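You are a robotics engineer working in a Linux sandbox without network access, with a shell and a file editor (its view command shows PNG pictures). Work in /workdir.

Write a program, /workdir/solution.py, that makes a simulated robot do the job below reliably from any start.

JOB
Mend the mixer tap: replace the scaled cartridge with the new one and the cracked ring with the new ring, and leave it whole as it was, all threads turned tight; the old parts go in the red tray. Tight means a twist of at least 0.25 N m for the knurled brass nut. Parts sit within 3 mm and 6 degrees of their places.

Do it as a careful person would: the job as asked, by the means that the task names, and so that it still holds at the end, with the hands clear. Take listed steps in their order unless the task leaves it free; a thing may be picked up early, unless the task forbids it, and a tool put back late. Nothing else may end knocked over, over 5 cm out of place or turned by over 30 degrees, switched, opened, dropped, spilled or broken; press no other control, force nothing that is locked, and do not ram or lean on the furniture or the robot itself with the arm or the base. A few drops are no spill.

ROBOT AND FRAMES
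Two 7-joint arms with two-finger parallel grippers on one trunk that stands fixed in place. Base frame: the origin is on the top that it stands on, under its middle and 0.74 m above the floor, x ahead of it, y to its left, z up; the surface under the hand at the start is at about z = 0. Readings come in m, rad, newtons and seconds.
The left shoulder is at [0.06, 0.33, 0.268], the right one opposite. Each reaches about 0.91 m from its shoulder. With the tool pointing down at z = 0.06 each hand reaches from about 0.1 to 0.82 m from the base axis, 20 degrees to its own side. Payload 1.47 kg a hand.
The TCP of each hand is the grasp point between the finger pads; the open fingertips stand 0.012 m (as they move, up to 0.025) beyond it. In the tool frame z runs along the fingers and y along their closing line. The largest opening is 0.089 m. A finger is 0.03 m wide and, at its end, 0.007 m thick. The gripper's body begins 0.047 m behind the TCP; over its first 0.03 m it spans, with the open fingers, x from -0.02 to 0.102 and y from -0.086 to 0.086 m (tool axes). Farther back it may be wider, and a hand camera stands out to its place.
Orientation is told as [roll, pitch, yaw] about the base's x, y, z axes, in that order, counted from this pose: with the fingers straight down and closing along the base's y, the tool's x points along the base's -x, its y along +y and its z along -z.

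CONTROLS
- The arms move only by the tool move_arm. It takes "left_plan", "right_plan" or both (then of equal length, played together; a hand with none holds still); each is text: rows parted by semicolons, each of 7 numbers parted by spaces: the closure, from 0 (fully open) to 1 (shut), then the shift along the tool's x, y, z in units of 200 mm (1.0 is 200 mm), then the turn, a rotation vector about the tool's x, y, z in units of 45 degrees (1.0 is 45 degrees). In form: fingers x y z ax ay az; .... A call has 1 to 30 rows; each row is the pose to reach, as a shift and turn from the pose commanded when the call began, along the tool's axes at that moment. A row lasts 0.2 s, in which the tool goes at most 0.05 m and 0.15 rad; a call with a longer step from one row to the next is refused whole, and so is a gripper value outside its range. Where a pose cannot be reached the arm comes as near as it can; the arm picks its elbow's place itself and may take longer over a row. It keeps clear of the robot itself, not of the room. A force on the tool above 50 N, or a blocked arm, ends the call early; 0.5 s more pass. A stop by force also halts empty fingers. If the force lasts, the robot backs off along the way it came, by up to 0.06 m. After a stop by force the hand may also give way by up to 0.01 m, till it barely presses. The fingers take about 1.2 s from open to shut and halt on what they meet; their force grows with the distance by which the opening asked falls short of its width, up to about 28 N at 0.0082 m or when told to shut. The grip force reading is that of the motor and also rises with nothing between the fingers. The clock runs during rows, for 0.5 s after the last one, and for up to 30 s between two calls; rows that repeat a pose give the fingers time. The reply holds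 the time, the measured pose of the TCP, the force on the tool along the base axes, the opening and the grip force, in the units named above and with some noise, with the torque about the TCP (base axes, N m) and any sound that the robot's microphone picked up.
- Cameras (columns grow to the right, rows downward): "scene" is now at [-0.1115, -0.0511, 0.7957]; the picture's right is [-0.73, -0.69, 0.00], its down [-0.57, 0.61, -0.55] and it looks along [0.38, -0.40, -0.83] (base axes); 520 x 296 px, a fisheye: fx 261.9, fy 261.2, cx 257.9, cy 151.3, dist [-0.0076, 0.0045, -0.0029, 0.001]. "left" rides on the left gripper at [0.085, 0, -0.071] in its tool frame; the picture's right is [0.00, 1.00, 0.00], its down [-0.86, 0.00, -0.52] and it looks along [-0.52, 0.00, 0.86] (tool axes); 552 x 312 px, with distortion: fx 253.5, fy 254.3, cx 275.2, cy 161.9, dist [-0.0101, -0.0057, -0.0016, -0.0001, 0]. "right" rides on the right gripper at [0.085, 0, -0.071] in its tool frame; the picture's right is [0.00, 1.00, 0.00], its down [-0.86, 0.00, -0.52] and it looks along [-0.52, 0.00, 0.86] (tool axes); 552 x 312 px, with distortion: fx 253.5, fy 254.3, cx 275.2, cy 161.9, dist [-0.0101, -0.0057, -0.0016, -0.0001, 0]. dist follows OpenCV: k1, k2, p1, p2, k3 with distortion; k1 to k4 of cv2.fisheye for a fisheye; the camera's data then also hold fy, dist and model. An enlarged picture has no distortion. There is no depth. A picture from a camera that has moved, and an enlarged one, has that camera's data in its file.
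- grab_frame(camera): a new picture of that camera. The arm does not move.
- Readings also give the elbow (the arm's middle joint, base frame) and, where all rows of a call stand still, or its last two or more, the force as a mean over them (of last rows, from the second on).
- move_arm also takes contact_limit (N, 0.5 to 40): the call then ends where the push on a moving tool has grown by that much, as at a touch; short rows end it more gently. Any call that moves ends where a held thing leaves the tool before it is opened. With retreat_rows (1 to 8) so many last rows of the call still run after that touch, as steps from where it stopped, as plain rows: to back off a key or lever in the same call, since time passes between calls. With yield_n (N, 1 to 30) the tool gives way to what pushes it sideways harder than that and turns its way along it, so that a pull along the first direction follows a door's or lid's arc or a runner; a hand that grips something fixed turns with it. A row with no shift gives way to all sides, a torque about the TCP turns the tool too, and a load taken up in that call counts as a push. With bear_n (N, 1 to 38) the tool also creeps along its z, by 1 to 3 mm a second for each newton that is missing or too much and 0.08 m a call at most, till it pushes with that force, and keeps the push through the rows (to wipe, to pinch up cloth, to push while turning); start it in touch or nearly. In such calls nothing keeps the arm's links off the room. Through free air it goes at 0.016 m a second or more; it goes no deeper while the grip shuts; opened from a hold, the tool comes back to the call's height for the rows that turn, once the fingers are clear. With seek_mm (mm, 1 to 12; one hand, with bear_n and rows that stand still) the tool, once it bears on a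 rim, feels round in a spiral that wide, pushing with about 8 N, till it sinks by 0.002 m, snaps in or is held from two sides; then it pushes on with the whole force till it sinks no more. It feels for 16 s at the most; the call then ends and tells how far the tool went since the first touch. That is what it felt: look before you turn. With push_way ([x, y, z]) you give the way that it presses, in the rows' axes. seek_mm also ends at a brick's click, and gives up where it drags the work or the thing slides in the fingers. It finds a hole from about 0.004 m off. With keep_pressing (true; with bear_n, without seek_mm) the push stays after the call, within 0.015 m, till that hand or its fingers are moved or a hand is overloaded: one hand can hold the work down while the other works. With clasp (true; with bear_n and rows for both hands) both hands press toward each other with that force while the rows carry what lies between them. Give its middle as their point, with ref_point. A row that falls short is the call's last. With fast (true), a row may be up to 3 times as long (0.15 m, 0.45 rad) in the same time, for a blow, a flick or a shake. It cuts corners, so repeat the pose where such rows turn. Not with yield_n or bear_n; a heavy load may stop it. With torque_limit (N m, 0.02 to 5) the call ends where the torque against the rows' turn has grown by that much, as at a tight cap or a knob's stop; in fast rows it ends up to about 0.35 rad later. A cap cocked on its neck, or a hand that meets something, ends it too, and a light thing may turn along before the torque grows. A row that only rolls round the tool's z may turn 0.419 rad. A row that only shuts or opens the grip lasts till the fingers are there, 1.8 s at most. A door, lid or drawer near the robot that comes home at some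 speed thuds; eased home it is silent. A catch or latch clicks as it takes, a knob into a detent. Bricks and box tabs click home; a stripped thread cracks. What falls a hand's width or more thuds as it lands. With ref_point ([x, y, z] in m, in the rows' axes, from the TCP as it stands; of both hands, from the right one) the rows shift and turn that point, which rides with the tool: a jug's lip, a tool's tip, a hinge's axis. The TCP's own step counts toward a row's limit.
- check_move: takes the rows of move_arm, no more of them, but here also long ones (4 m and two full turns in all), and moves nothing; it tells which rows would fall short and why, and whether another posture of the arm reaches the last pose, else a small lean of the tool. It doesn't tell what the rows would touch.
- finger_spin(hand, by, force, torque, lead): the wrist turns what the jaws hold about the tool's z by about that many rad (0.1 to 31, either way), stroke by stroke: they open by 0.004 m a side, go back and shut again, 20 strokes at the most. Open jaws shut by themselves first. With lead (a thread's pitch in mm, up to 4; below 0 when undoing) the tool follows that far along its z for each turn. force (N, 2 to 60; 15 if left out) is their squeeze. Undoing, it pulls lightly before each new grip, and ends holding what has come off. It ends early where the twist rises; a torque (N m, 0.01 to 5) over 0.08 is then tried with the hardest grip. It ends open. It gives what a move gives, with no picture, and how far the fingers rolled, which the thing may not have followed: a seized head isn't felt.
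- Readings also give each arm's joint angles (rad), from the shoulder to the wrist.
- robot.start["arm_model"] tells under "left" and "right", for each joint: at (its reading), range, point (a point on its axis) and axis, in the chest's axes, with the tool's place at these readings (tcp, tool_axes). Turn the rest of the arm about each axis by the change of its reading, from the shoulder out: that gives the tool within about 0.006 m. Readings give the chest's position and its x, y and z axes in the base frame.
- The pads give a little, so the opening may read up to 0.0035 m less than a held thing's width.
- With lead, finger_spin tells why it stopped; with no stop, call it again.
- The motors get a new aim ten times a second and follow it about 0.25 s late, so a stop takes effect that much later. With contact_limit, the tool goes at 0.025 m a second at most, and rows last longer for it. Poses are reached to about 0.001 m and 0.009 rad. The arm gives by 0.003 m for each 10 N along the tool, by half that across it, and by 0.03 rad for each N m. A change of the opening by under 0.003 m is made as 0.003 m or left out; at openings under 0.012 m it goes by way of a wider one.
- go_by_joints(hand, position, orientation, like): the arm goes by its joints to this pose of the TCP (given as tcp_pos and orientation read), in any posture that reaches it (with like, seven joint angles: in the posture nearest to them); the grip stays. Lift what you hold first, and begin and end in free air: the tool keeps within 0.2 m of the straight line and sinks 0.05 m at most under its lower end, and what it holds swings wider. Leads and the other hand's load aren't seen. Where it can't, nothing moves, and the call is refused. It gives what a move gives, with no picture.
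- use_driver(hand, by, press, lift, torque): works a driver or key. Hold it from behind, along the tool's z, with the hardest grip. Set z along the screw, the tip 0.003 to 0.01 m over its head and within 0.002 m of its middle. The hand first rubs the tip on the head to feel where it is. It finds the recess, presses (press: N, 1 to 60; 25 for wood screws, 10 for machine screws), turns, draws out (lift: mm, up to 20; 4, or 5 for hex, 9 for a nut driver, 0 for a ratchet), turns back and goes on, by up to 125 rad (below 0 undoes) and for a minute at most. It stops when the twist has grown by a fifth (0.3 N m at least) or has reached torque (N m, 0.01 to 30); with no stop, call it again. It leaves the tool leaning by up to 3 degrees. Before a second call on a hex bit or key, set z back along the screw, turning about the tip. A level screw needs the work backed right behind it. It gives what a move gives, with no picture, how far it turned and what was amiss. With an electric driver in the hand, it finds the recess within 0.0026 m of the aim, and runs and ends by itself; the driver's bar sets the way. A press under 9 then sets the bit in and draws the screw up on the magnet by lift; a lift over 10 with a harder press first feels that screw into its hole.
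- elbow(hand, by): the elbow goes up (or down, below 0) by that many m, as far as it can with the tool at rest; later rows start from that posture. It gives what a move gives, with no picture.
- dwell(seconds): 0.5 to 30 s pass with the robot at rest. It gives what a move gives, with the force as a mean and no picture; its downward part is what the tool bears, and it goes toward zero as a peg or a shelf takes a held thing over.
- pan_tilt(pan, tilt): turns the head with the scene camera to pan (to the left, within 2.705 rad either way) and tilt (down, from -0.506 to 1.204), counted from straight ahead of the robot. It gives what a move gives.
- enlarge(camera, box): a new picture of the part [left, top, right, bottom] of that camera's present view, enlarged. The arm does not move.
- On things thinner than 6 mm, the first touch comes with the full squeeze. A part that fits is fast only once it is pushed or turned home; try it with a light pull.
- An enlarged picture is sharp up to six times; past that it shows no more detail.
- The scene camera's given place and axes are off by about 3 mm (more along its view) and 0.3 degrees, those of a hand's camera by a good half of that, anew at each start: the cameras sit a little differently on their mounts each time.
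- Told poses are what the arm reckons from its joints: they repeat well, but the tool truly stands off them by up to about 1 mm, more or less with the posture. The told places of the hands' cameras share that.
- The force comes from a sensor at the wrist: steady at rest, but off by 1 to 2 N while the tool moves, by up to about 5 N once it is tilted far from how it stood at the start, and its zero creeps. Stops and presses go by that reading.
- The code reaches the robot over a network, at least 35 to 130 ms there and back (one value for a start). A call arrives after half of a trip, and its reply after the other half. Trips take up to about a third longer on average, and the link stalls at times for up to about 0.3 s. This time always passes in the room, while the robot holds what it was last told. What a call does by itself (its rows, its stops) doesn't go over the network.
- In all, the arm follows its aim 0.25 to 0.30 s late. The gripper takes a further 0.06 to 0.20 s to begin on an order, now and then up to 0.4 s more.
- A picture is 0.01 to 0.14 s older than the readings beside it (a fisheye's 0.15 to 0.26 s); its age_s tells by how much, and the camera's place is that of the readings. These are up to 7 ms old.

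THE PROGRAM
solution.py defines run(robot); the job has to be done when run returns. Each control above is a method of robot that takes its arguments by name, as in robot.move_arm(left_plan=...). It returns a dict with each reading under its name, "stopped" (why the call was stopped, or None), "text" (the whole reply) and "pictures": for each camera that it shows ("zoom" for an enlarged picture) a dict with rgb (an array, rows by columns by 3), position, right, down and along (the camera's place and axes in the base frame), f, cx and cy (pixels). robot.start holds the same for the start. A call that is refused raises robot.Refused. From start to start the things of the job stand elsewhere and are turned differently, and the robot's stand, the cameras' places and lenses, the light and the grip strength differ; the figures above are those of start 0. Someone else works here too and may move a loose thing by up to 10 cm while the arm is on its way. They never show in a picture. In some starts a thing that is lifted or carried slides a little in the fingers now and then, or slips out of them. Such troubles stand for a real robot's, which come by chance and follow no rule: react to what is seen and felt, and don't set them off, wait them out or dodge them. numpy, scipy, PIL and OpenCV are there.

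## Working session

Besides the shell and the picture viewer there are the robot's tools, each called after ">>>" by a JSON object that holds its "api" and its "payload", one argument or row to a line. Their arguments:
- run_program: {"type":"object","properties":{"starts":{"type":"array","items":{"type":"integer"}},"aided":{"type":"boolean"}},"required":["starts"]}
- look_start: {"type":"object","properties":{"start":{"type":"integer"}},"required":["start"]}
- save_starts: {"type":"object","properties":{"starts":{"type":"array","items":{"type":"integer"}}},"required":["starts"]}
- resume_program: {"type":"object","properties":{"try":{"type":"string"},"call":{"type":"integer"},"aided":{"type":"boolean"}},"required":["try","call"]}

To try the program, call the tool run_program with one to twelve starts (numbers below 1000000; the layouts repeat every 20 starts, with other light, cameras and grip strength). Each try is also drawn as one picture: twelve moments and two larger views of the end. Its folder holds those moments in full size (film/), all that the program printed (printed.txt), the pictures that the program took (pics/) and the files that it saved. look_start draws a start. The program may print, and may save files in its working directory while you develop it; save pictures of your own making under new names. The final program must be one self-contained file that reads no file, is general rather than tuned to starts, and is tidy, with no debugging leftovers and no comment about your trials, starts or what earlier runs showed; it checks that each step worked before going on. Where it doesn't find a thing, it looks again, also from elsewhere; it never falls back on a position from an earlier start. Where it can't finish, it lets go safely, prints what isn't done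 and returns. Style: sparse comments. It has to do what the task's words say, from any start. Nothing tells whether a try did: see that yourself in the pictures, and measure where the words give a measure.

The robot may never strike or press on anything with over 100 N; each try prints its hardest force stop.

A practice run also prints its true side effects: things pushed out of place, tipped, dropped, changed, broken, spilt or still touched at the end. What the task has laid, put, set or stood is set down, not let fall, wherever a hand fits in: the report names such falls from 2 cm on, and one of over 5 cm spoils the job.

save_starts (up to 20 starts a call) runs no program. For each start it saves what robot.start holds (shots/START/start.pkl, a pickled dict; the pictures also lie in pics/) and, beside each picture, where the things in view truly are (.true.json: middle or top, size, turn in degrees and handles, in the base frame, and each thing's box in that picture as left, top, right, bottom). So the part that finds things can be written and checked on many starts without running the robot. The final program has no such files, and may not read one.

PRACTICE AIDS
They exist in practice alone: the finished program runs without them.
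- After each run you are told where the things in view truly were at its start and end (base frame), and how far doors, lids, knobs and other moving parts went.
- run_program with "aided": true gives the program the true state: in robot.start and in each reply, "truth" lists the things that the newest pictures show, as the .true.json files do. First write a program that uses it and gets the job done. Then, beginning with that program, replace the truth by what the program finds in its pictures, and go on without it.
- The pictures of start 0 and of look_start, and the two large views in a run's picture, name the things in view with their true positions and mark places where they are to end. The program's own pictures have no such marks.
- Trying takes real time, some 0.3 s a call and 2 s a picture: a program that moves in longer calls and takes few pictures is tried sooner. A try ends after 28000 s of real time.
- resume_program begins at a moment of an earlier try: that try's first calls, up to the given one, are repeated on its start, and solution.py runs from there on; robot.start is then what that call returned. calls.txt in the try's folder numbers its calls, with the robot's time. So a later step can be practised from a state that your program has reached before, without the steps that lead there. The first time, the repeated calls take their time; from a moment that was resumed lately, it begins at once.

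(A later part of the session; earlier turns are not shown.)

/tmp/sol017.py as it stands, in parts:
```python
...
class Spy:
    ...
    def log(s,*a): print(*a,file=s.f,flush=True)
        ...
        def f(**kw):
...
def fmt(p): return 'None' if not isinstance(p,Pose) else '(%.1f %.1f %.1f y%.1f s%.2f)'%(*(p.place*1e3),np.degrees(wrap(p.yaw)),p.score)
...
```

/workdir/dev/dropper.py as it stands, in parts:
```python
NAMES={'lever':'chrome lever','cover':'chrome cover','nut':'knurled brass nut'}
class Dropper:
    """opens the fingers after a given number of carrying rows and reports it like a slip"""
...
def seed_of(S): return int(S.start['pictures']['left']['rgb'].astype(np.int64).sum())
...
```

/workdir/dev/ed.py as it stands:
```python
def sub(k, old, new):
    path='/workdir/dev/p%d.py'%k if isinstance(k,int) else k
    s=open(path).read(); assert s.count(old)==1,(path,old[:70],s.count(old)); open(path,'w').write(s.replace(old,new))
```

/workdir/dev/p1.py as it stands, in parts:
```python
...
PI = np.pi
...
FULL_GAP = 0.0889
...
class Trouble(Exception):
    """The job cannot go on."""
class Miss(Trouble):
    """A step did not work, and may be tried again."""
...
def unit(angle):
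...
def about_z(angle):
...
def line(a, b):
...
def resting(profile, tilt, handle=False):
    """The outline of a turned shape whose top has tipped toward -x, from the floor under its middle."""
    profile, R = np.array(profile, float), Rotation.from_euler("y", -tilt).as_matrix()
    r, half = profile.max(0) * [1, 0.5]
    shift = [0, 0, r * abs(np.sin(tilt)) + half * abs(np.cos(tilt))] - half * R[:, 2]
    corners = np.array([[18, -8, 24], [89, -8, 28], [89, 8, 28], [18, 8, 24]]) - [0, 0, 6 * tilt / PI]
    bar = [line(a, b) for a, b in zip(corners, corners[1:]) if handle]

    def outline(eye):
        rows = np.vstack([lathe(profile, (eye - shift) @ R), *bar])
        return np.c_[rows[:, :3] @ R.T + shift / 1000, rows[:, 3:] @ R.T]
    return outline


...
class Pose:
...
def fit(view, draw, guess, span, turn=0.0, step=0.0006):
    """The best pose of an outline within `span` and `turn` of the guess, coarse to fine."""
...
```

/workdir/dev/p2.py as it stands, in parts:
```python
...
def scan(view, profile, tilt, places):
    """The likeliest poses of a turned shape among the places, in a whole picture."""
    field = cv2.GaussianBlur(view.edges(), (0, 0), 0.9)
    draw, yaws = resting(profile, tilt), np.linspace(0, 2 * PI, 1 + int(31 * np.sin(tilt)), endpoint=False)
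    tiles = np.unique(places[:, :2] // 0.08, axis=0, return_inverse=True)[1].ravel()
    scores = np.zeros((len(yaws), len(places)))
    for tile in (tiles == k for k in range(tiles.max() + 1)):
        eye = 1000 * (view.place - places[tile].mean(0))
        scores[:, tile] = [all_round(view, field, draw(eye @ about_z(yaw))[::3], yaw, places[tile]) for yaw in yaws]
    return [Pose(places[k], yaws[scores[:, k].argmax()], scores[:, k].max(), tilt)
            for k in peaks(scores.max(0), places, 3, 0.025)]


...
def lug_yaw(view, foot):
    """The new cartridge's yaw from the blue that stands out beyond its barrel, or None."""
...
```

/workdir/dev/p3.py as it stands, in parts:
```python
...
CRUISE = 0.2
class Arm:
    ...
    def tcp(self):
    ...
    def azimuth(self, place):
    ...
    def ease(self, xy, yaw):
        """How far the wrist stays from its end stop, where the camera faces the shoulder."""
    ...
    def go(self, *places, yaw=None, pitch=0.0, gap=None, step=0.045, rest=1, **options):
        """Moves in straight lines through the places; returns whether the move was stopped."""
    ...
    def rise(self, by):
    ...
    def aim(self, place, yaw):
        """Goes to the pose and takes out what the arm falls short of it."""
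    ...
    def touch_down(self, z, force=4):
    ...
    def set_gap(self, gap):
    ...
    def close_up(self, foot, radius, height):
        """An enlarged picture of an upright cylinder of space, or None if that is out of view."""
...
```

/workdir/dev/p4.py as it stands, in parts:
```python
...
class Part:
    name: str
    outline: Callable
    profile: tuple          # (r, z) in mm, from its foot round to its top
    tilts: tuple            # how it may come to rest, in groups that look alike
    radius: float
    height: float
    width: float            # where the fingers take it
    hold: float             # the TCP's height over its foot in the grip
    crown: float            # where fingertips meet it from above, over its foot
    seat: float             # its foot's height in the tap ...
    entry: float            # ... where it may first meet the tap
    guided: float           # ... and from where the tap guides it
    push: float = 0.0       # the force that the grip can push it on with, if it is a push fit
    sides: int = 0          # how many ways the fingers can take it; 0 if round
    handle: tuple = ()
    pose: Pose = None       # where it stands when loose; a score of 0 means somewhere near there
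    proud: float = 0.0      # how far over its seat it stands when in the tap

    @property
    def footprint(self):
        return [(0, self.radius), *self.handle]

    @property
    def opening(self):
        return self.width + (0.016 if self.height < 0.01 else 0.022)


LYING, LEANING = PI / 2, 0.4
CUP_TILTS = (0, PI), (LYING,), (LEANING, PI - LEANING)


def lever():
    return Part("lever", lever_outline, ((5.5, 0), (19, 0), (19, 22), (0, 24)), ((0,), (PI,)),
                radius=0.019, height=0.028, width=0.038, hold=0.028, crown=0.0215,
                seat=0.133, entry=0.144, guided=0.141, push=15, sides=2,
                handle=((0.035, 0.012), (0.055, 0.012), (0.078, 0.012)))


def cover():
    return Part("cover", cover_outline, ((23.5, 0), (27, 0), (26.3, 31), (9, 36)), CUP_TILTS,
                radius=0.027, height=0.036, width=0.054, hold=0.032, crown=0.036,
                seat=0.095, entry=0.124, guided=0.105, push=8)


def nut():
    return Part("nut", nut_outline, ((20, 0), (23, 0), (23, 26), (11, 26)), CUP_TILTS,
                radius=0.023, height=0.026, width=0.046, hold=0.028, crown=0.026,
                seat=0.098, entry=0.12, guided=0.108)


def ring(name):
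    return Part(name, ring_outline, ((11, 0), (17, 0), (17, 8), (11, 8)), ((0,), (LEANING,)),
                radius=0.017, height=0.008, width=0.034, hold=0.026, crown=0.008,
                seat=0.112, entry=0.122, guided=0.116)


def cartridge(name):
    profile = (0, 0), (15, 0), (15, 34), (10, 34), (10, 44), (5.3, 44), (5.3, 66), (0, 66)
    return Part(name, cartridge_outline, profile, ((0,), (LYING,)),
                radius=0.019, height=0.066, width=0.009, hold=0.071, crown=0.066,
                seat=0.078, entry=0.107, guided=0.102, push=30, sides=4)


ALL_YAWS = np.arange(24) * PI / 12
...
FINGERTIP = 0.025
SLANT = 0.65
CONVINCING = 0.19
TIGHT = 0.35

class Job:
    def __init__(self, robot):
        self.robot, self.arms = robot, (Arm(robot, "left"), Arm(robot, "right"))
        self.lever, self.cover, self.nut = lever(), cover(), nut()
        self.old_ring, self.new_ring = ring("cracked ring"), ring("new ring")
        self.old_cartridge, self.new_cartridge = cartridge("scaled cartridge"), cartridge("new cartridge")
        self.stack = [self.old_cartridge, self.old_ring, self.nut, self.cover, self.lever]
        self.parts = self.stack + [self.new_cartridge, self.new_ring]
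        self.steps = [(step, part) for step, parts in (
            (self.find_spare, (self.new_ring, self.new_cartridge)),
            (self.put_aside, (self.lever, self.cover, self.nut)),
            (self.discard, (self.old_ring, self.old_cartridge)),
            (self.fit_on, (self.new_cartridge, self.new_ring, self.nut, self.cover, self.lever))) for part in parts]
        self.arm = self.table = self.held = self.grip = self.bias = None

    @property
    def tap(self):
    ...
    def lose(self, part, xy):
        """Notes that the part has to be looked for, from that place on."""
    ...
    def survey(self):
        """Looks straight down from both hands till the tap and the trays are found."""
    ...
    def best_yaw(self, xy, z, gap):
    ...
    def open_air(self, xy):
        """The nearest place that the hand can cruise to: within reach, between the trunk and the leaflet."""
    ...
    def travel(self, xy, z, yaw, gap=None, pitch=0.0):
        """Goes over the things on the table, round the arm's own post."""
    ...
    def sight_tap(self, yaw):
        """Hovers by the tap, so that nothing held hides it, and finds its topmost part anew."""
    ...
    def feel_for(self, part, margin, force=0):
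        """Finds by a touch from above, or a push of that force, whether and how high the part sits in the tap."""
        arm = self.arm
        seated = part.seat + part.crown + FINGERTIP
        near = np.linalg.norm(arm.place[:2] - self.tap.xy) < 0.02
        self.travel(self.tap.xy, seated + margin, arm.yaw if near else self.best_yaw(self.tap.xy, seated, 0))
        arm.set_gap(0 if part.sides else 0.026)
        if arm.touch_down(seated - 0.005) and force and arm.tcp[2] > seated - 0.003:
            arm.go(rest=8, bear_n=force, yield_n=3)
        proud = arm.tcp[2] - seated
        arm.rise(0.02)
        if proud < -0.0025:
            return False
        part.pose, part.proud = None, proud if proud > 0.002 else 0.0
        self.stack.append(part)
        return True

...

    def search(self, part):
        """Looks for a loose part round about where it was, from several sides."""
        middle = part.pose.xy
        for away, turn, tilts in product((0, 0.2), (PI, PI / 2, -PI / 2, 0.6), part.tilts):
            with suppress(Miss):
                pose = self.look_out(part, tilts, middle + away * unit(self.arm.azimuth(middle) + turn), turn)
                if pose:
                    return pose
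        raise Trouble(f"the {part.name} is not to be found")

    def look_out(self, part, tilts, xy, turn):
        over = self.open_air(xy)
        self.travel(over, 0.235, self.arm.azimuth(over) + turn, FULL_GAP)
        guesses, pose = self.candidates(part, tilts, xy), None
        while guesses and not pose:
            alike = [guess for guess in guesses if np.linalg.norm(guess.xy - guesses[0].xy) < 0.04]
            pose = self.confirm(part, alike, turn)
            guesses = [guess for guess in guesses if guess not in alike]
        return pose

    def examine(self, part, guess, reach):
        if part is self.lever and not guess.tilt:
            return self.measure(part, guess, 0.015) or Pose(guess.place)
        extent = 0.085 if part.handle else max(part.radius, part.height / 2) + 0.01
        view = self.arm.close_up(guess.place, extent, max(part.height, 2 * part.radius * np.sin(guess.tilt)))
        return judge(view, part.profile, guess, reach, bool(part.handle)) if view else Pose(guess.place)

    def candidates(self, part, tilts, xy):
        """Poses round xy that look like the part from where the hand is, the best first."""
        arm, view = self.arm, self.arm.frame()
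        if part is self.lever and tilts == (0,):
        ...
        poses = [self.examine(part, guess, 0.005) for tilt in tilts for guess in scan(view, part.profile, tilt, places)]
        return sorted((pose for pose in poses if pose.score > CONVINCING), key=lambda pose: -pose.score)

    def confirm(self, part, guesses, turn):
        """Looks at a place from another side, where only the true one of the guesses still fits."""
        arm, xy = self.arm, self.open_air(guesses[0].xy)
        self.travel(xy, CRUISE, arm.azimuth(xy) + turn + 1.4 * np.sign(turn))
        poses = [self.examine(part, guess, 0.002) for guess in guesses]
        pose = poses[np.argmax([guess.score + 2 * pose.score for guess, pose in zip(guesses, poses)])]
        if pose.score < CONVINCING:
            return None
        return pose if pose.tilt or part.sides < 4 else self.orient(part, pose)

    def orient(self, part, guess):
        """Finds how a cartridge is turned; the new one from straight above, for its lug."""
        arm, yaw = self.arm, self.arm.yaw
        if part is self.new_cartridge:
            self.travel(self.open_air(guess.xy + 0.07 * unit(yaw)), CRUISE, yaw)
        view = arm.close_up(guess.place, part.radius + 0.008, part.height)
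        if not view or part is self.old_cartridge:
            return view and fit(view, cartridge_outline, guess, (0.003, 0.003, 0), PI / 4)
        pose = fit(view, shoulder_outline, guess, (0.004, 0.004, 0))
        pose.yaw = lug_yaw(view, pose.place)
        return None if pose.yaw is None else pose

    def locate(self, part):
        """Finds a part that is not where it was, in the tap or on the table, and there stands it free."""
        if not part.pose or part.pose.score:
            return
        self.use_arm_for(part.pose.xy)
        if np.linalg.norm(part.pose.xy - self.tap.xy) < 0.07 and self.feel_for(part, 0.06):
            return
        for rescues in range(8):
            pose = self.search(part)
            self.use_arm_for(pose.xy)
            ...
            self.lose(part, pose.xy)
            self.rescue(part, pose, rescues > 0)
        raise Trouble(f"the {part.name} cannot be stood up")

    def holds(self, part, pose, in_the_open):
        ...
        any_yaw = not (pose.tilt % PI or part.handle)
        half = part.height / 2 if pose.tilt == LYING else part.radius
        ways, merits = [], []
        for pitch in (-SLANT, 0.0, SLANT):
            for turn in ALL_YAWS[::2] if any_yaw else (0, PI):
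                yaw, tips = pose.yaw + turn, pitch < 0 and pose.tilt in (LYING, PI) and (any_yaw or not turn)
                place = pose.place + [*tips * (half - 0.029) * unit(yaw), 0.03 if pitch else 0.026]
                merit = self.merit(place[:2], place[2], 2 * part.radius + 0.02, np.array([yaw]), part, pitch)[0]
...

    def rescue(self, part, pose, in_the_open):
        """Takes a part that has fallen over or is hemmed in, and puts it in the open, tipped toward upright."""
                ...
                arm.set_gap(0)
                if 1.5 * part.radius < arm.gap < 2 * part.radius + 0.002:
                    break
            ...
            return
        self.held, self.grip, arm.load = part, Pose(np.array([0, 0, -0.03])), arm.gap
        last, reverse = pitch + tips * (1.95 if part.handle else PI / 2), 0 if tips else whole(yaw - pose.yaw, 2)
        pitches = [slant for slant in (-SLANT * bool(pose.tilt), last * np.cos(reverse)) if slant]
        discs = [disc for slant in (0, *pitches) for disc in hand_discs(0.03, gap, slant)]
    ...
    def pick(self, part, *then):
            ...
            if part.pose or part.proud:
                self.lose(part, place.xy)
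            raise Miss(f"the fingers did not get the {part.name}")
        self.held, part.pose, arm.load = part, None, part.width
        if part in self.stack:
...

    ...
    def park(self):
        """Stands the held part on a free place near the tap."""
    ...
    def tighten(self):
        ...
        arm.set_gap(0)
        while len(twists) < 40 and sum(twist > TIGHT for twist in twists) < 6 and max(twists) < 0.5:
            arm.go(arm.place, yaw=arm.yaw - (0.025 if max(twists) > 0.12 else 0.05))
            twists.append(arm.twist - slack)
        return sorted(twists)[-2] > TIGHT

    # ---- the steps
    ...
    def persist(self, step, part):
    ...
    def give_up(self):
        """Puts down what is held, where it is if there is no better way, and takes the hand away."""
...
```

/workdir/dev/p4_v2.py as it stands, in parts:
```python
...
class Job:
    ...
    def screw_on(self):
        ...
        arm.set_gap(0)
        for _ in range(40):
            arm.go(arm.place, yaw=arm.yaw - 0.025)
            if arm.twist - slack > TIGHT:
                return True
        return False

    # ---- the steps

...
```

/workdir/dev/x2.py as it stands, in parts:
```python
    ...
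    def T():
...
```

```bash
cd /workdir && cat > /tmp/e.py <<'E'
import sys;sys.path.insert(0,'/workdir/dev')
from ed import sub
# --- outlines
sub(1,'''    corners = np.array([[18, -8, 24], [89, -8, 28], [89, 8, 28], [18, 8, 24]]) - [0, 0, 6 * tilt / PI]
    bar = [line(a, b) for a, b in zip(corners, corners[1:]) if handle]
''','''    swung = about_z(PI / 2 * abs(np.sin(tilt)) + 0.12 * np.sin(tilt))
    bar = [line(swung @ [18, y, z], swung @ [89, y, z + 4]) for y in (-8, 8) for z in (18, 24) if handle]
''')
sub(1,'''    """The outline of a turned shape whose top has tipped toward -x, from the floor under its middle."""''',
'''    """The outline of a turned shape whose top has tipped toward -x, from the floor under its middle."""''')
sub(2,"1 + int(31 * np.sin(tilt))","1 + int(31 * abs(np.sin(tilt)))")
# --- parts
sub(4,'''    tilts: tuple            # how it may come to rest, in groups that look alike
''','''    tilts: dict             # how it may come to rest, in groups that look alike, and the score that shows it
''')
sub(4,'''    crown: float            # where fingertips meet it from above, over its foot
''','''    crown: float            # where fingertips meet it from above, over its foot ...
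    bore: float             # ... and how far apart they are then
''')
sub(4,'''LYING, LEANING = PI / 2, 0.4
CUP_TILTS = (0, PI), (LYING,), (LEANING, PI - LEANING)
''','''LYING, LEANING = PI / 2, 0.4
''')
sub(4,'''    return Part("lever", lever_outline, ((5.5, 0), (19, 0), (19, 22), (0, 24)), ((0,), (PI,)),
                radius=0.019, height=0.028, width=0.038, hold=0.028, crown=0.0215,
''','''    return Part("lever", lever_outline, ((5.5, 0), (19, 0), (19, 22), (0, 24)),
                {(0,): 0.5, (PI, LYING, -LYING): 0.24},
                radius=0.019, height=0.028, width=0.038, hold=0.028, crown=0.0215, bore=0,
''')
sub(4,'''(9, 36)), CUP_TILTS,
                radius=0.027, height=0.036, width=0.054, hold=0.032, crown=0.036,
''','''(9, 36)),
                {(0, PI): 0.28, (LYING,): 0.22, (LEANING, PI - LEANING): 0.25},
                radius=0.027, height=0.036, width=0.054, hold=0.032, crown=0.036, bore=0.019,
''')
sub(4,'''(11, 26)), CUP_TILTS,
                radius=0.023, height=0.026, width=0.046, hold=0.028, crown=0.026,
''','''(11, 26)),
                {(0, PI): 0.42, (LYING,): 0.28, (LEANING, PI - LEANING): 0.33},
                radius=0.023, height=0.026, width=0.046, hold=0.028, crown=0.026, bore=0.026,
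''')
sub(4,'''((0,), (LEANING,)),
                radius=0.017, height=0.008, width=0.034, hold=0.026, crown=0.008,
''','''{(0,): 0.42, (LEANING,): 0.33},
                radius=0.017, height=0.008, width=0.034, hold=0.026, crown=0.008, bore=0.026,
''')
sub(4,'''((0,), (LYING,)),
                radius=0.019, height=0.066, width=0.009, hold=0.071, crown=0.066,
''','''{(0,): 0.21, (LYING,): 0.25},
                radius=0.019, height=0.066, width=0.009, hold=0.071, crown=0.066, bore=0,
''')
sub(4,"CONVINCING = 0.19\n","")
sub(4,'''        self.arm = self.table = self.held = self.grip = self.bias = None
''','''        self.arm = self.table = self.held = self.grip = self.bias = None
        self.vain_grips = []
''')
# --- feeling
sub(4,'''        arm.set_gap(0 if part.sides else 0.026)
        if arm.touch_down(seated - 0.005) and force and arm.tcp[2] > seated - 0.003:
            arm.go(rest=8, bear_n=force, yield_n=3)
        proud = arm.tcp[2] - seated
''','''        arm.set_gap(part.bore)
        touched = arm.touch_down(seated - 0.005) and arm.tcp[2] > seated - 0.003
        for _ in range(2 if touched and force else 0):
            arm.go(rest=8, bear_n=force, yield_n=3)
            snapped = "snap" in arm.reply["text"]
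            arm.rise(0.01)
            arm.aim([*self.tap.xy, arm.place[2]], arm.yaw)
            arm.touch_down(seated - 0.005)
            if snapped:
                break
        proud = arm.tcp[2] - seated
''')
sub(4,'''        while len(twists) < 40 and sum(twist > TIGHT for twist in twists) < 6 and max(twists) < 0.5:
            arm.go(arm.place, yaw=arm.yaw - (0.025 if max(twists) > 0.12 else 0.05))
            twists.append(arm.twist - slack)
        return sorted(twists)[-2] > TIGHT
''','''        for _ in range(40):
            arm.go(arm.place, yaw=arm.yaw - (0.025 if max(twists) > 0.12 else 0.05))
            twists.append(arm.twist - slack)
            if max(twists) > 0.5 or sum(twist > TIGHT for twist in twists) > 5:
                return True
        return False
''')
# --- search
s=open('/workdir/dev/p4.py').read()
a=s.index('    def search(self, part):');b=s.index('    def examine(')
s=s[:a]+'''    def search(self, part):
        """Looks for a loose part round about where it was, from several sides, then again less strictly."""
        middle = part.pose.xy
        for strictness, away, turn, tilts in product((1, 0.7), (0, 0.2), (PI, PI / 2, -PI / 2, 0.6), part.tilts):
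            with suppress(Miss):
                xy = middle + away * unit(self.arm.azimuth(middle) + turn)
                pose = self.look_out(part, tilts, strictness * part.tilts[tilts], xy, turn)
                if pose:
                    return pose
        raise Trouble(f"the {part.name} is not to be found")

    def look_out(self, part, tilts, least, xy, turn):
        over = self.open_air(xy)
        self.travel(over, 0.235, self.arm.azimuth(over) + turn, FULL_GAP)
        guesses = [guess for guess in self.candidates(part, tilts, xy) if guess.score > 0.8 * least]
        while guesses:
            alike = [guess for guess in guesses if np.linalg.norm(guess.xy - guesses[0].xy) < 0.04]
            guesses = [guess for guess in guesses if guess not in alike]
            pose = self.confirm(part, alike, turn)
            doubt = 0.07 * sum(np.linalg.norm(pose.xy - place) < 0.03 for place in self.vain_grips)
            pose = pose.score > least + doubt and self.orient(part, pose)
            if pose:
                return pose
        return None

'''+s[b:]
a=s.index('    def confirm(self');b=s.index('    def locate(')
s=s[:a]+'''    def confirm(self, part, guesses, turn):
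        """Looks at a place from another side, where only the true one of the guesses still fits."""
        arm, xy = self.arm, self.open_air(guesses[0].xy)
        self.travel(xy, CRUISE, arm.azimuth(xy) + turn + 1.4 * np.sign(turn))
        poses = [self.examine(part, guess, 0.002) for guess in guesses]
        for guess, pose in zip(guesses, poses):
            pose.score = (guess.score + 2 * pose.score) / 3
        return max(poses, key=lambda pose: pose.score)

    def orient(self, part, guess):
        """Finds what a first look does not tell: how a cartridge is turned, and which end of a cup is its top."""
        arm, yaw = self.arm, self.arm.yaw
        if guess.tilt == LYING and not part.sides:
            ends = [Pose(guess.place, guess.yaw + turn, tilt=LYING) for turn in (0, PI)]
            yaw = max((end.yaw for end in ends), key=lambda yaw: arm.ease(guess.xy, yaw))
            self.travel(self.open_air(guess.xy - 0.08 * unit(yaw)), CRUISE, yaw)
            view = arm.close_up(guess.place, part.radius + 0.01, 2 * part.radius)
            poses = [fit(view, resting(part.profile, LYING), end, (0.003, 0.003, 0), 0.15) for end in ends if view]
            return max(poses, key=lambda pose: pose.score, default=guess)
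        if guess.tilt or part.sides < 4:
            return guess
        if part is self.new_cartridge:
            self.travel(self.open_air(guess.xy + 0.07 * unit(yaw)), CRUISE, yaw)
        view = arm.close_up(guess.place, part.radius + 0.008, part.height)
        if not view or part is self.old_cartridge:
            return view and fit(view, cartridge_outline, guess, (0.003, 0.003, 0), PI / 4)
        pose = fit(view, shoulder_outline, guess, (0.004, 0.004, 0))
        pose.yaw = lug_yaw(view, pose.place)
        return None if pose.yaw is None else pose

'''+s[b:]
open('/workdir/dev/p4.py','w').write(s)
sub(4,"2 * part.radius * np.sin(guess.tilt)))","2 * part.radius * abs(np.sin(guess.tilt))))")
sub(4,'''        return sorted((pose for pose in poses if pose.score > CONVINCING), key=lambda pose: -pose.score)''',
'''        return sorted(poses, key=lambda pose: -pose.score)''')
sub(4,'''            self.rescue(part, pose, rescues > 0)
        raise Trouble(f"the {part.name} cannot be stood up")
''','''            if not self.topple(part, pose):
                self.rescue(part, pose, rescues > 0)
        raise Trouble(f"the {part.name} cannot be stood up")

    def topple(self, part, pose):
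        """Pushes a squat part that lies on its side over onto its foot; returns whether there was room for that."""
        if abs(pose.tilt) != LYING or part.height > 2 * part.radius:
            return False
        arm, way = self.arm, np.r_[np.sign(pose.tilt) * unit(pose.yaw), 0]
        start = pose.place - (part.height / 2 + 0.02) * way + [0, 0, 1.65 * part.radius + FINGERTIP]
        yaws = pose.yaw + ALL_YAWS[::6]
        merit = self.merit(start[:2], start[2], 0, yaws)
        if merit.max() < 0:
            return False
        self.travel(start[:2], start[2] + 0.04, yaws[merit.argmax()], 0)
        blocked = arm.touch_down(start[2]) or arm.go(
            start + 0.015 * way, start + (part.height + 0.022) * way + [0, 0, 0.008], step=0.003, contact_limit=8)
        arm.rise(0.06)
        return not blocked
''')
sub(4,'''        half = part.height / 2 if pose.tilt == LYING else part.radius
        ways, merits = [], []
        for pitch in (-SLANT, 0.0, SLANT):
            for turn in ALL_YAWS[::2] if any_yaw else (0, PI):
''','''        half = part.height / 2 if pose.tilt == LYING else part.radius
        turns = ALL_YAWS[::2] if any_yaw else ALL_YAWS[6::12] if part.handle and pose.tilt % PI else (0, PI)
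        ways, merits = [], []
        for pitch in (-SLANT, 0.0, SLANT):
            for turn in turns:
''')
sub(4,'''if 1.5 * part.radius < arm.gap < 2 * part.radius + 0.002:''','''if 0.75 * min(2 * part.radius, part.height) < arm.gap < 2 * part.radius + 0.002:''')
sub(4,'''        else:
            return
        self.held, self.grip''','''        else:
            self.vain_grips.append(pose.xy)
            return
        self.held, self.grip''')
sub(4,'''                self.lose(part, place.xy)
            raise Miss(f"the fingers did''','''                self.lose(part, place.xy)
                self.vain_grips.append(place.xy)
            raise Miss(f"the fingers did''')
E
python3 /tmp/e.py && cat > dev/t7.py <<'E'
def tweak(job,S):
    D=Dropper(job,S);rng=np.random.default_rng(seed_of(S));Trouble.quiet=True;notes=[]
    def truth(part): return S.T.get(NAMES.get(part.name,part.name))
    def tt(part):
        t=truth(part);return 't%d'%t['tilt'] if t else 't?'
    def wrapm(name,f):
        old=getattr(job,name)
        def g(*a):
            n=S.n;r=old(*a);f(n,r,*a);return r
        setattr(job,name,g)
    def found(n,p,part):
        t=truth(part);off=np.linalg.norm(np.array(t['centre'][:2])-p.xy)*1e3 if t else 999
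        S.log('      FOUND',fmt(p),t)
        notes.append('%d[%d]:%d/%s%s'%(S.n,S.n-n,round(np.degrees(p.tilt)),tt(part),' OFF%d'%off if off>(48 if part.handle else 15) else ''))
    wrapm('search',found)
    wrapm('topple',lambda n,r,*a: r and notes.append('push'))
    wrapm('rescue',lambda n,r,*a: notes.append('resc'))
    def work():
        job.survey()
        for part in (job.new_ring,job.new_cartridge): job.persist(job.find_spare,part)
        for part,count in PLAN(job):
            plain=0
            for k in range(count):
                notes.clear();n0=S.n
                try:
                    src=part in job.stack
                    job.persist(job.pick,part);D.left=int(rng.integers(3,13))
                    if not src: job.sight_tap(job.best_yaw(job.tap.xy,0.2,0.05))
                    job.park();D.left=None;continue
                except Slipped: D.left=None
                except Trouble as e:
                    print(part.name,n0,'PICKFAIL',e,*notes);D.left=None
                    if job.held: job.give_up()
                    if part in job.stack: return
                    job.parts.remove(part);break
                job.lose(part,job.arm.place[:2]);job.arm.set_gap(2*part.radius+0.02);n0=S.n
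                try:
                    job.persist(lambda p: job.locate(p),part)
                    if part in job.stack: notes.append('intap');job.persist(job.put_aside,part)
                    t=truth(part);ok=t and (t['tilt']<6 or 'ring' in part.name and t['tilt']>174)
                    if len(notes)>1 or not ok or S.n-n0>25: print(part.name,n0,'ok' if ok else 'BAD',*notes)
                    else: plain+=1
                except Trouble as e:
                    t=truth(part);print(part.name,n0,'FAIL',str(e)[-16:],*notes,t and (t['centre'],t['tilt']))
                    if job.held: job.give_up()
                    if part in job.stack: return
                    job.parts.remove(part);break
    job.work=work
def PLAN(job): return ((job.lever,4),(job.cover,3),(job.nut,3),(job.new_cartridge,2))
E
dev/mk dev/dropper.py dev/t7.py
```

```text
(no output)
```

```bash
cd /workdir && python3 - <<'E'
import re
s=open('dev/p4.py').read()
s=s.replace('''over its foot ...
    bore: float             # ... and how far apart they are then
''','''over its foot
''')
s=re.sub(r' bore=[0-9.]+,','',s).replace('arm.set_gap(part.bore)','arm.set_gap(0 if part.sides else 0.026)')
open('dev/p4.py','w').write(s)
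E
dev/mk dev/dropper.py dev/t7.py; grep -c bore solution.py
```

```text
0
```

>>> {"api": "run_program", "payload": {
  "starts": [12,13,14,15,16,17,18,19],
  "aided": true
}}

```text
start 12: the program ran to its end; ended at 2269 s after 1071 calls; force stops 0; side effects: mixer lever was dropped, not set down; picture: runs/028_start12/film.png
truly, at the start (base frame, m): mixer tap body middle [0.265, 0.087, 0.054], turned -73.0 degrees; new cartridge middle [0.351, 0.38, 0.037], turned -97.0 degrees; new ring middle [0.344, 0.311, 0.008], turned -97.0 degrees; chrome cover middle [0.246, 0.146, 0.113], turned -73.0 degrees; chrome lever middle [0.257, 0.113, 0.147], turned -73.0 degrees; scrap tray top [0.371, -0.178, 0.004], turned -70.0 degrees; red tray middle [0.371, -0.178, 0.013], turned -70.0 degrees; leaflet middle [0.57, 0.155, 0.133], turned -87.0 degrees; parts tray middle [0.348, 0.345, 0.006], turned -97.0 degrees
truly, at the end (base frame, m): mixer tap body middle [0.264, 0.088, 0.054], turned -73.0 degrees; new cartridge middle [0.331, 0.421, 0.037], turned -100.0 degrees; new ring middle [0.345, 0.296, 0.008], turned -157.0 degrees; knurled brass nut middle [0.246, 0.147, 0.111], turned -73.0 degrees; chrome cover middle [0.294, 0.53, 0.026], turned 61.0 degrees; chrome lever middle [0.33, 0.379, 0.019], turned -158.0 degrees; scaled cartridge middle [0.244, 0.146, 0.111], turned -73.0 degrees; cracked ring middle [0.246, 0.147, 0.116], turned -73.0 degrees; scrap tray top [0.371, -0.178, 0.004], turned -70.0 degrees; parts tray middle [0.328, 0.36, 0.006], turned -100.0 degrees; leaflet middle [0.57, 0.155, 0.133], turned -87.0 degrees; red tray middle [0.371, -0.178, 0.013], turned -70.0 degrees
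lever 80 ok 108[24]:0/t0 resc 128[7]:0/t0
lever 138 ok 156[18]:180/t174 resc 189[20]:180/t177 resc 209[7]:0/t0
lever 219 FAIL  not to be found 263[44]:90/t90 push 289[21]:180/t56 OFF82 resc 349[41]:180/t90 OFF82 372[21]:180/t90 OFF76 ([0.33, 0.379, 0.019], 90)
cover 733 FAIL nnot be stood up 777[40]:180/t180 resc 810[20]:90/t90 push 835[21]:90/t90 push 890[51]:90/t90 push 916[22]:90/t90 push 944[24]:90/t90 push 963[14]:180/t180 resc 996[20]:90/t90 push ([0.294, 0.53, 0.026], 90)
nut 1000 PICKFAIL the left hand cannot reach [0.25 0.15 0.13]
finished
real 4954 sim 2268.8 calls 1066

start 13: the program ran to its end; ended at 2508 s after 1176 calls; force stops 0; side effects: mixer cover is still touched; picture: runs/028_start13/film.png
truly, at the start (base frame, m): mixer tap body middle [0.339, 0.012, 0.054], turned -140.0 degrees; new cartridge middle [0.385, 0.347, 0.037], turned -79.0 degrees; new ring middle [0.399, 0.279, 0.008], turned -79.0 degrees; chrome cover middle [0.386, 0.051, 0.113], turned -140.0 degrees; chrome lever middle [0.359, 0.029, 0.147], turned -140.0 degrees; scrap tray top [0.396, -0.224, 0.004], turned -90.0 degrees; red tray middle [0.396, -0.224, 0.013], turned -90.0 degrees; leaflet middle [0.588, 0.079, 0.133], turned -87.0 degrees; parts tray middle [0.393, 0.313, 0.006], turned -79.0 degrees
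truly, at the end (base frame, m): mixer tap body middle [0.341, 0.014, 0.054], turned -141.0 degrees; new cartridge middle [0.385, 0.347, 0.037], turned -79.0 degrees; new ring middle [0.399, 0.279, 0.008], turned -79.0 degrees; knurled brass nut middle [0.39, 0.052, 0.111], turned -150.0 degrees; chrome cover middle [0.389, 0.039, 0.132], turned 59.0 degrees; chrome lever middle [0.212, -0.022, 0.015], turned 48.0 degrees; scaled cartridge middle [0.388, 0.054, 0.111], turned -141.0 degrees; cracked ring middle [0.389, 0.052, 0.116], turned -141.0 degrees; scrap tray top [0.396, -0.224, 0.004], turned -90.0 degrees; leaflet middle [0.588, 0.079, 0.133], turned -87.0 degrees; parts tray middle [0.393, 0.313, 0.006], turned -79.0 degrees; red tray middle [0.396, -0.224, 0.013], turned -90.0 degrees
lever 82 FAIL  not to be found 353[267]:-90/t90 OFF383 push ([0.212, -0.021, 0.015], 90)
cover 640 FAIL  not to be found ([0.369, 0.062, 0.134], 44)
nut 1106 PICKFAIL the fingers did not get the nut
finished
real 5833 sim 2507.5 calls 1174

start 14: the program ran to its end; ended at 2095 s after 1101 calls; force stops 0; side effects: scrap tray was pushed out of place; mixer lever was dropped, not set down; mixer nut was dropped, not set down; picture: runs/028_start14/film.png
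truly, at the start (base frame, m): mixer tap body middle [0.334, -0.38, 0.054], turned -127.0 degrees; new cartridge middle [0.333, -0.027, 0.037], turned -80.0 degrees; new ring middle [0.346, -0.095, 0.008], turned -80.0 degrees; chrome cover middle [0.371, -0.33, 0.113], turned -127.0 degrees; chrome lever middle [0.35, -0.358, 0.147], turned -127.0 degrees; scrap tray top [0.342, -0.647, 0.004], turned -92.0 degrees; red tray middle [0.342, -0.647, 0.013], turned -92.0 degrees; leaflet middle [0.587, -0.374, 0.133], turned -91.0 degrees; parts tray middle [0.34, -0.061, 0.006], turned -80.0 degrees
truly, at the end (base frame, m): mixer tap body middle [0.319, -0.393, 0.054], turned -125.0 degrees; new cartridge middle [0.389, -0.203, 0.017], turned 58.0 degrees; new ring middle [0.343, -0.087, 0.008], turned -81.0 degrees; knurled brass nut middle [0.47, -0.006, 0.023], turned -152.0 degrees; chrome cover middle [0.454, -0.148, 0.027], turned -160.0 degrees; chrome lever middle [0.286, -0.214, 0.014], turned -59.0 degrees; scaled cartridge middle [0.417, -0.457, 0.033], turned -150.0 degrees; cracked ring middle [0.417, -0.459, 0.038], turned -150.0 degrees; scrap tray top [0.561, 0.016, 0.004], turned -64.0 degrees; leaflet middle [0.591, -0.374, 0.133], turned -91.0 degrees; parts tray middle [0.337, -0.051, 0.006], turned -81.0 degrees
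lever 136 ok 162[21]:180/t177 187[18]:180/t177 resc 207[7]:0/t0 resc 230[7]:0/t0
cover 258 FAIL nnot be stood up 429[167]:90/t90 push 455[21]:90/t90 push 474[14]:180/t180 resc 509[21]:90/t90 push 534[20]:90/t90 push 559[20]:90/t90 push 577[14]:180/t180 resc 611[21]:90/t90 push ([0.389, -0.201, 0.026], 90)
nut 657 FAIL nnot be stood up 703[46]:90/t90 resc 738[20]:90/t90 push 756[14]:180/t180 resc 782[13]:180/t88 OFF68 resc 817[21]:90/t90 push 834[12]:180/t174 resc 866[20]:90/t90 resc 904[20]:90/t90 push ([0.47, -0.006, 0.023], 90)
new cartridge 918 ok 944[26]:90/t90 resc 973[15]:90/t90 996[15]:90/t90 resc 1024[15]:90/t90 resc 1049[12]:0/t0
new cartridge 1062 BAD intap
finished
real 3841 sim 2095.4 calls 1094

start 15: the program ran to its end; ended at 2510 s after 1195 calls; force stops 0; side effects: none; picture: runs/028_start15/film.png
truly, at the start (base frame, m): mixer tap body middle [0.309, -0.033, 0.054], turned -95.0 degrees; new cartridge middle [0.383, 0.297, 0.037], turned -100.0 degrees; new ring middle [0.373, 0.228, 0.008], turned -100.0 degrees; chrome cover middle [0.314, 0.029, 0.113], turned -95.0 degrees; chrome lever middle [0.311, -0.006, 0.147], turned -95.0 degrees; scrap tray top [0.321, -0.312, 0.004], turned -104.0 degrees; leaflet middle [0.525, -0.092, 0.133], turned -91.0 degrees; red tray middle [0.321, -0.312, 0.013], turned -104.0 degrees; parts tray middle [0.378, 0.263, 0.006], turned -100.0 degrees
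truly, at the end (base frame, m): mixer tap body middle [0.308, -0.031, 0.054], turned -94.0 degrees; new cartridge middle [0.383, 0.297, 0.037], turned -100.0 degrees; new ring middle [0.373, 0.228, 0.008], turned -100.0 degrees; knurled brass nut middle [0.313, 0.031, 0.117], turned -29.0 degrees; chrome cover middle [-0.024, 0.254, 0.018], turned 8.0 degrees; chrome lever middle [0.292, 0.005, 0.059], turned 11.0 degrees; scaled cartridge middle [0.311, 0.031, 0.111], turned -94.0 degrees; cracked ring middle [0.313, 0.031, 0.116], turned -94.0 degrees; scrap tray top [0.321, -0.312, 0.004], turned -104.0 degrees; leaflet middle [0.525, -0.092, 0.133], turned -91.0 degrees; parts tray middle [0.378, 0.263, 0.006], turned -100.0 degrees; red tray middle [0.321, -0.312, 0.013], turned -104.0 degrees
lever 104 ok 281[173]:-90/t90 push 294[8]:0/t0 309[8]:0/t0
lever 320 FAIL  not to be found ([0.291, 0.002, 0.058], 90)
cover 658 FAIL  not to be found ([-0.024, 0.254, 0.018], 0)
nut 1090 PICKFAIL the fingers did not get the nut
finished
real 5771 sim 2509.6 calls 1190

start 16: the program ran to its end; ended at 6562 s after 3284 calls; force stops 0; side effects: none; picture: runs/028_start16/film.png
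truly, at the start (base frame, m): mixer tap body middle [0.284, -0.314, 0.054], turned -99.0 degrees; new cartridge middle [0.276, 0.068, 0.037], turned -85.0 degrees; new ring middle [0.285, -0.001, 0.008], turned -85.0 degrees; chrome cover middle [0.294, -0.253, 0.113], turned -99.0 degrees; chrome lever middle [0.289, -0.287, 0.147], turned -99.0 degrees; scrap tray top [0.25, -0.596, 0.004], turned -82.0 degrees; leaflet middle [0.489, -0.208, 0.133], turned -94.0 degrees; red tray middle [0.25, -0.596, 0.013], turned -82.0 degrees; parts tray middle [0.281, 0.034, 0.006], turned -85.0 degrees
truly, at the end (base frame, m): mixer tap body middle [0.278, -0.301, 0.054], turned -103.0 degrees; new cartridge middle [0.246, -0.244, 0.049], turned -57.0 degrees; new ring middle [0.284, -0.001, 0.008], turned -85.0 degrees; knurled brass nut middle [0.313, -0.421, 0.023], turned -1.0 degrees; chrome cover middle [0.043, -0.065, 0.026], turned -18.0 degrees; chrome lever middle [0.268, -0.144, 0.011], turned -49.0 degrees; scaled cartridge middle [0.32, -0.158, 0.033], turned -31.0 degrees; cracked ring middle [0.32, -0.157, 0.038], turned -31.0 degrees; scrap tray top [0.25, -0.596, 0.004], turned -82.0 degrees; leaflet middle [0.537, -0.213, 0.133], turned -95.0 degrees; red tray middle [0.25, -0.596, 0.013], turned -82.0 degrees; red towel middle [0.398, 0.391, 0.023], its own corners [[0.438, 0.42, 0.006], [0.444, 0.508, 0.015], [0.411, 0.377, 0.056], [0.321, 0.273, 0.001]], 20% lying open
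lever 68 FAIL nnot be stood up 88[20]:180/t177 resc 122[20]:180/t177 resc 159[19]:180/t177 resc 197[19]:180/t177 resc 236[20]:180/t177 resc 274[19]:180/t177 resc 312[19]:180/t177 resc 350[19]:180/t177 resc ([0.281, -0.137, 0.011], 177)
cover 382 FAIL  not to be found 659[277]:180/t90 resc 700[20]:90/t90 resc 1104[387]:90/t85 push 1132[23]:90/t129 resc 1430[273]:157/t91 OFF43 resc ([0.237, -0.127, 0.049], 90)
nut 1955 FAIL nnot be stood up 1981[26]:157/t161 resc 2036[38]:157/t161 resc 2127[74]:157/t161 resc 2197[58]:180/t180 resc 2231[20]:90/t90 push 2256[21]:90/t90 push 2281[21]:90/t90 push 2308[22]:90/t90 push ([0.335, -0.424, 0.023], 90)
new cartridge 2325 BAD intap
new cartridge 2445 FAIL  not to be found 2377[19]:90/t90 resc 2408[19]:90/t90 resc 2434[12]:0/t0 2508[59]:0/t0 resc 2585[61]:0/t0 resc 2789[188]:0/t0 resc 3038[233]:90/t0 OFF179 resc ([0.246, -0.244, 0.049], 0)
finished
real 10152 sim 6557.7 calls 3279

start 17: the program ran to its end; ended at 2916 s after 1367 calls; force stops 7, the hardest at 82 N; side effects: none; picture: runs/028_start17/film.png
truly, at the start (base frame, m): mixer tap body middle [0.309, 0.107, 0.054], turned -48.0 degrees; new cartridge middle [0.361, 0.367, 0.037], turned -95.0 degrees; new ring middle [0.356, 0.298, 0.008], turned -95.0 degrees; chrome cover middle [0.267, 0.153, 0.113], turned -48.0 degrees; chrome lever middle [0.291, 0.127, 0.147], turned -48.0 degrees; scrap tray top [0.306, -0.246, 0.004], turned -103.0 degrees; parts tray middle [0.359, 0.332, 0.006], turned -95.0 degrees; leaflet middle [0.568, 0.084, 0.133], turned -97.0 degrees; red tray middle [0.306, -0.246, 0.013], turned -103.0 degrees
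truly, at the end (base frame, m): mixer tap body middle [0.306, 0.109, 0.054], turned -48.0 degrees; new cartridge middle [0.207, 0.243, 0.014], turned -99.0 degrees; new ring middle [0.393, 0.27, 0.008], turned -109.0 degrees; knurled brass nut middle [0.274, 0.537, 0.023], turned 59.0 degrees; chrome cover middle [0.148, 0.624, 0.027], turned 79.0 degrees; chrome lever middle [0.264, 0.102, 0.03], turned -31.0 degrees; scaled cartridge middle [0.263, 0.154, 0.111], turned -48.0 degrees; cracked ring middle [0.264, 0.155, 0.116], turned -48.0 degrees; scrap tray top [0.306, -0.246, 0.004], turned -103.0 degrees; parts tray middle [0.359, 0.331, 0.006], turned -96.0 degrees; leaflet middle [0.568, 0.084, 0.133], turned -97.0 degrees
lever 86 ok 125[35]:0/t0 resc 172[30]:0/t0 resc 219[30]:0/t0 resc 266[30]:0/t0 resc 313[30]:0/t0 resc 360[30]:0/t0
lever 360 PICKFAIL the left hand was stopped on its way
cover 395 FAIL nnot be stood up 555[160]:180/t180 resc 588[20]:90/t90 push 613[21]:90/t90 push 660[43]:90/t90 push 707[43]:90/t90 push 731[20]:90/t90 push 750[14]:180/t180 resc 783[20]:90/t90 push ([0.272, 0.547, 0.026], 90)
nut 827 ok 840[13]:180/t180 resc 873[20]:90/t89 push 898[21]:90/t90 push 924[22]:90/t90 push 950[22]:90/t90 push 974[20]:90/t90 1004[13]:0/t0
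nut 1012 FAIL nnot be stood up 1025[13]:180/t180 resc 1058[20]:90/t90 push 1083[21]:90/t90 push 1109[22]:90/t90 push 1135[22]:90/t90 push 1159[20]:90/t90 push 1177[14]:180/t90 OFF32 resc 1210[20]:90/t90 push ([0.274, 0.537, 0.023], 90)
new cartridge 1225 FAIL [0.21 0.24 0.03] 1239[14]:90/t90 1258[15]:90/t90 1277[15]:90/t90 1300[19]:90/t90 1319[15]:90/t90 1338[15]:90/t90 1357[15]:90/t90 ([0.207, 0.243, 0.014], 90)
finished
real 5417 sim 2916.3 calls 1361

start 18: the program ran to its end; ended at 2893 s after 1567 calls; force stops 0; side effects: mixer nut was dropped, not set down; mixer lever was dropped, not set down; picture: runs/028_start18/film.png
truly, at the start (base frame, m): mixer tap body middle [0.201, -0.033, 0.054], turned -109.0 degrees; new cartridge middle [0.348, 0.287, 0.037], turned -68.0 degrees; new ring middle [0.375, 0.222, 0.008], turned -68.0 degrees; chrome cover middle [0.221, 0.026, 0.113], turned -109.0 degrees; chrome lever middle [0.209, -0.007, 0.147], turned -109.0 degrees; scrap tray top [0.314, -0.291, 0.004], turned -104.0 degrees; leaflet middle [0.536, -0.145, 0.133], turned -97.0 degrees; parts tray middle [0.362, 0.255, 0.006], turned -68.0 degrees; red tray middle [0.314, -0.291, 0.013], turned -104.0 degrees
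truly, at the end (base frame, m): mixer tap body middle [0.199, -0.031, 0.054], turned -107.0 degrees; new cartridge middle [0.349, 0.06, 0.016], turned -32.0 degrees; new ring middle [0.401, 0.27, 0.008], turned -85.0 degrees; knurled brass nut middle [0.398, 0.061, 0.023], turned 150.0 degrees; chrome cover middle [0.033, -0.112, 0.018], turned -153.0 degrees; chrome lever middle [0.083, -0.091, 0.011], turned 86.0 degrees; scaled cartridge middle [0.319, -0.011, 0.033], turned -90.0 degrees; cracked ring middle [0.32, -0.011, 0.038], turned -90.0 degrees; scrap tray top [0.314, -0.291, 0.004], turned -104.0 degrees; leaflet middle [0.538, -0.145, 0.133], turned -98.0 degrees; red tray middle [0.314, -0.291, 0.013], turned -104.0 degrees; parts tray middle [0.362, 0.282, 0.006], turned -56.0 degrees
lever 88 FAIL .08 -0.13  0.03] 111[19]:180/t177 133[18]:180/t177 154[17]:180/t177 176[18]:180/t177 197[17]:180/t177 218[17]:180/t177 238[18]:180/t177 ([0.082, -0.091, 0.011], 177)
cover 270 BAD 293[23]:90/t90 push 340[41]:0/t152 resc 366[13]:180/t180 resc 400[21]:90/t90 push 425[20]:90/t90 push 450[20]:90/t90 push 475[21]:90/t90 push 493[14]:180/t180
cover 1001 FAIL .07 -0.13  0.26] 530[14]:180/t180 resc 564[21]:90/t90 push 589[20]:90/t90 push 614[20]:90/t90 push 669[51]:90/t90 push 925[252]:90/t90 push 965[36]:23/t27 resc 991[13]:0/t0 1019[14]:0/t180 1034[13]:0/t180 1049[13]:0/t180 1064[13]:0/t180 1079[13]:0/t180 1094[13]:0/t180 1109[13]:0/t180 ([0.033, -0.112, 0.018], 180)
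nut 1182 FAIL nnot be stood up 1239[53]:180/t180 resc 1265[13]:180/t180 resc 1299[21]:90/t90 push 1324[20]:90/t90 push 1341[12]:180/t180 resc 1375[20]:90/t90 push 1400[20]:90/t90 push 1425[20]:90/t90 push ([0.373, 0.074, 0.023], 90)
new cartridge 1443 ok 1464[21]:90/t90 resc 1492[15]:90/t90 resc 1517[12]:0/t0
new cartridge 1530 BAD intap
finished
real 5427 sim 2892.8 calls 1559

start 19: the program ran to its end; ended at 3636 s after 1788 calls; force stops 0; side effects: none; picture: runs/028_start19/film.png
truly, at the start (base frame, m): mixer tap body middle [0.375, -0.004, 0.054], turned -81.0 degrees; new cartridge middle [0.401, 0.317, 0.037], turned -107.0 degrees; new ring middle [0.382, 0.25, 0.008], turned -107.0 degrees; chrome cover middle [0.365, 0.057, 0.113], turned -81.0 degrees; chrome lever middle [0.371, 0.022, 0.147], turned -81.0 degrees; scrap tray top [0.352, -0.282, 0.004], turned -96.0 degrees; red tray middle [0.352, -0.282, 0.013], turned -96.0 degrees; leaflet middle [0.588, -0.07, 0.133], turned -88.0 degrees; parts tray middle [0.392, 0.283, 0.006], turned -107.0 degrees
truly, at the end (base frame, m): 
lever 91 FAIL .26 -0.17  0.09] 109[18]:180/t177 resc 141[19]:180/t177 178[19]:180/t177 resc 208[19]:180/t177 248[22]:180/t177 resc 278[19]:180/t177 318[22]:180/t177 resc 350[19]:180/t177 ([0.283, -0.169, 0.157], 95)
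cover 398 FAIL nnot be stood up 544[142]:90/t90 resc 570[13]:180/t162 resc 625[42]:90/t90 push 651[22]:90/t90 push 677[22]:90/t90 push 724[43]:90/t90 push 742[14]:180/t180 resc 776[21]:90/t90 push ([0.265, 0.185, 0.026], 90)
nut 883 FAIL nnot be stood up 856[14]:0/t0 875[14]:0/t0 990[107]:157/t169 resc 1015[13]:180/t180 resc 1048[20]:90/t90 push 1107[55]:90/t90 push 1133[22]:90/t90 push 1159[22]:90/t71 push 1184[21]:90/t71 OFF19 push 1202[14]:180/t71 OFF16 resc ([0.274, 0.201, 0.026], 71)
new cartridge 1232 BAD intap
new cartridge 1263 PICKFAIL the new cartridge is not to be found 1279[16]:90/t? OFF999 resc 1311[19]:90/t? OFF999 resc 1360[35]:90/t? OFF999 resc 1410[35]:90/t? OFF999 resc 1464[39]:90/t? OFF999 resc
finished
real 6315 sim 3621.3 calls 1783
```

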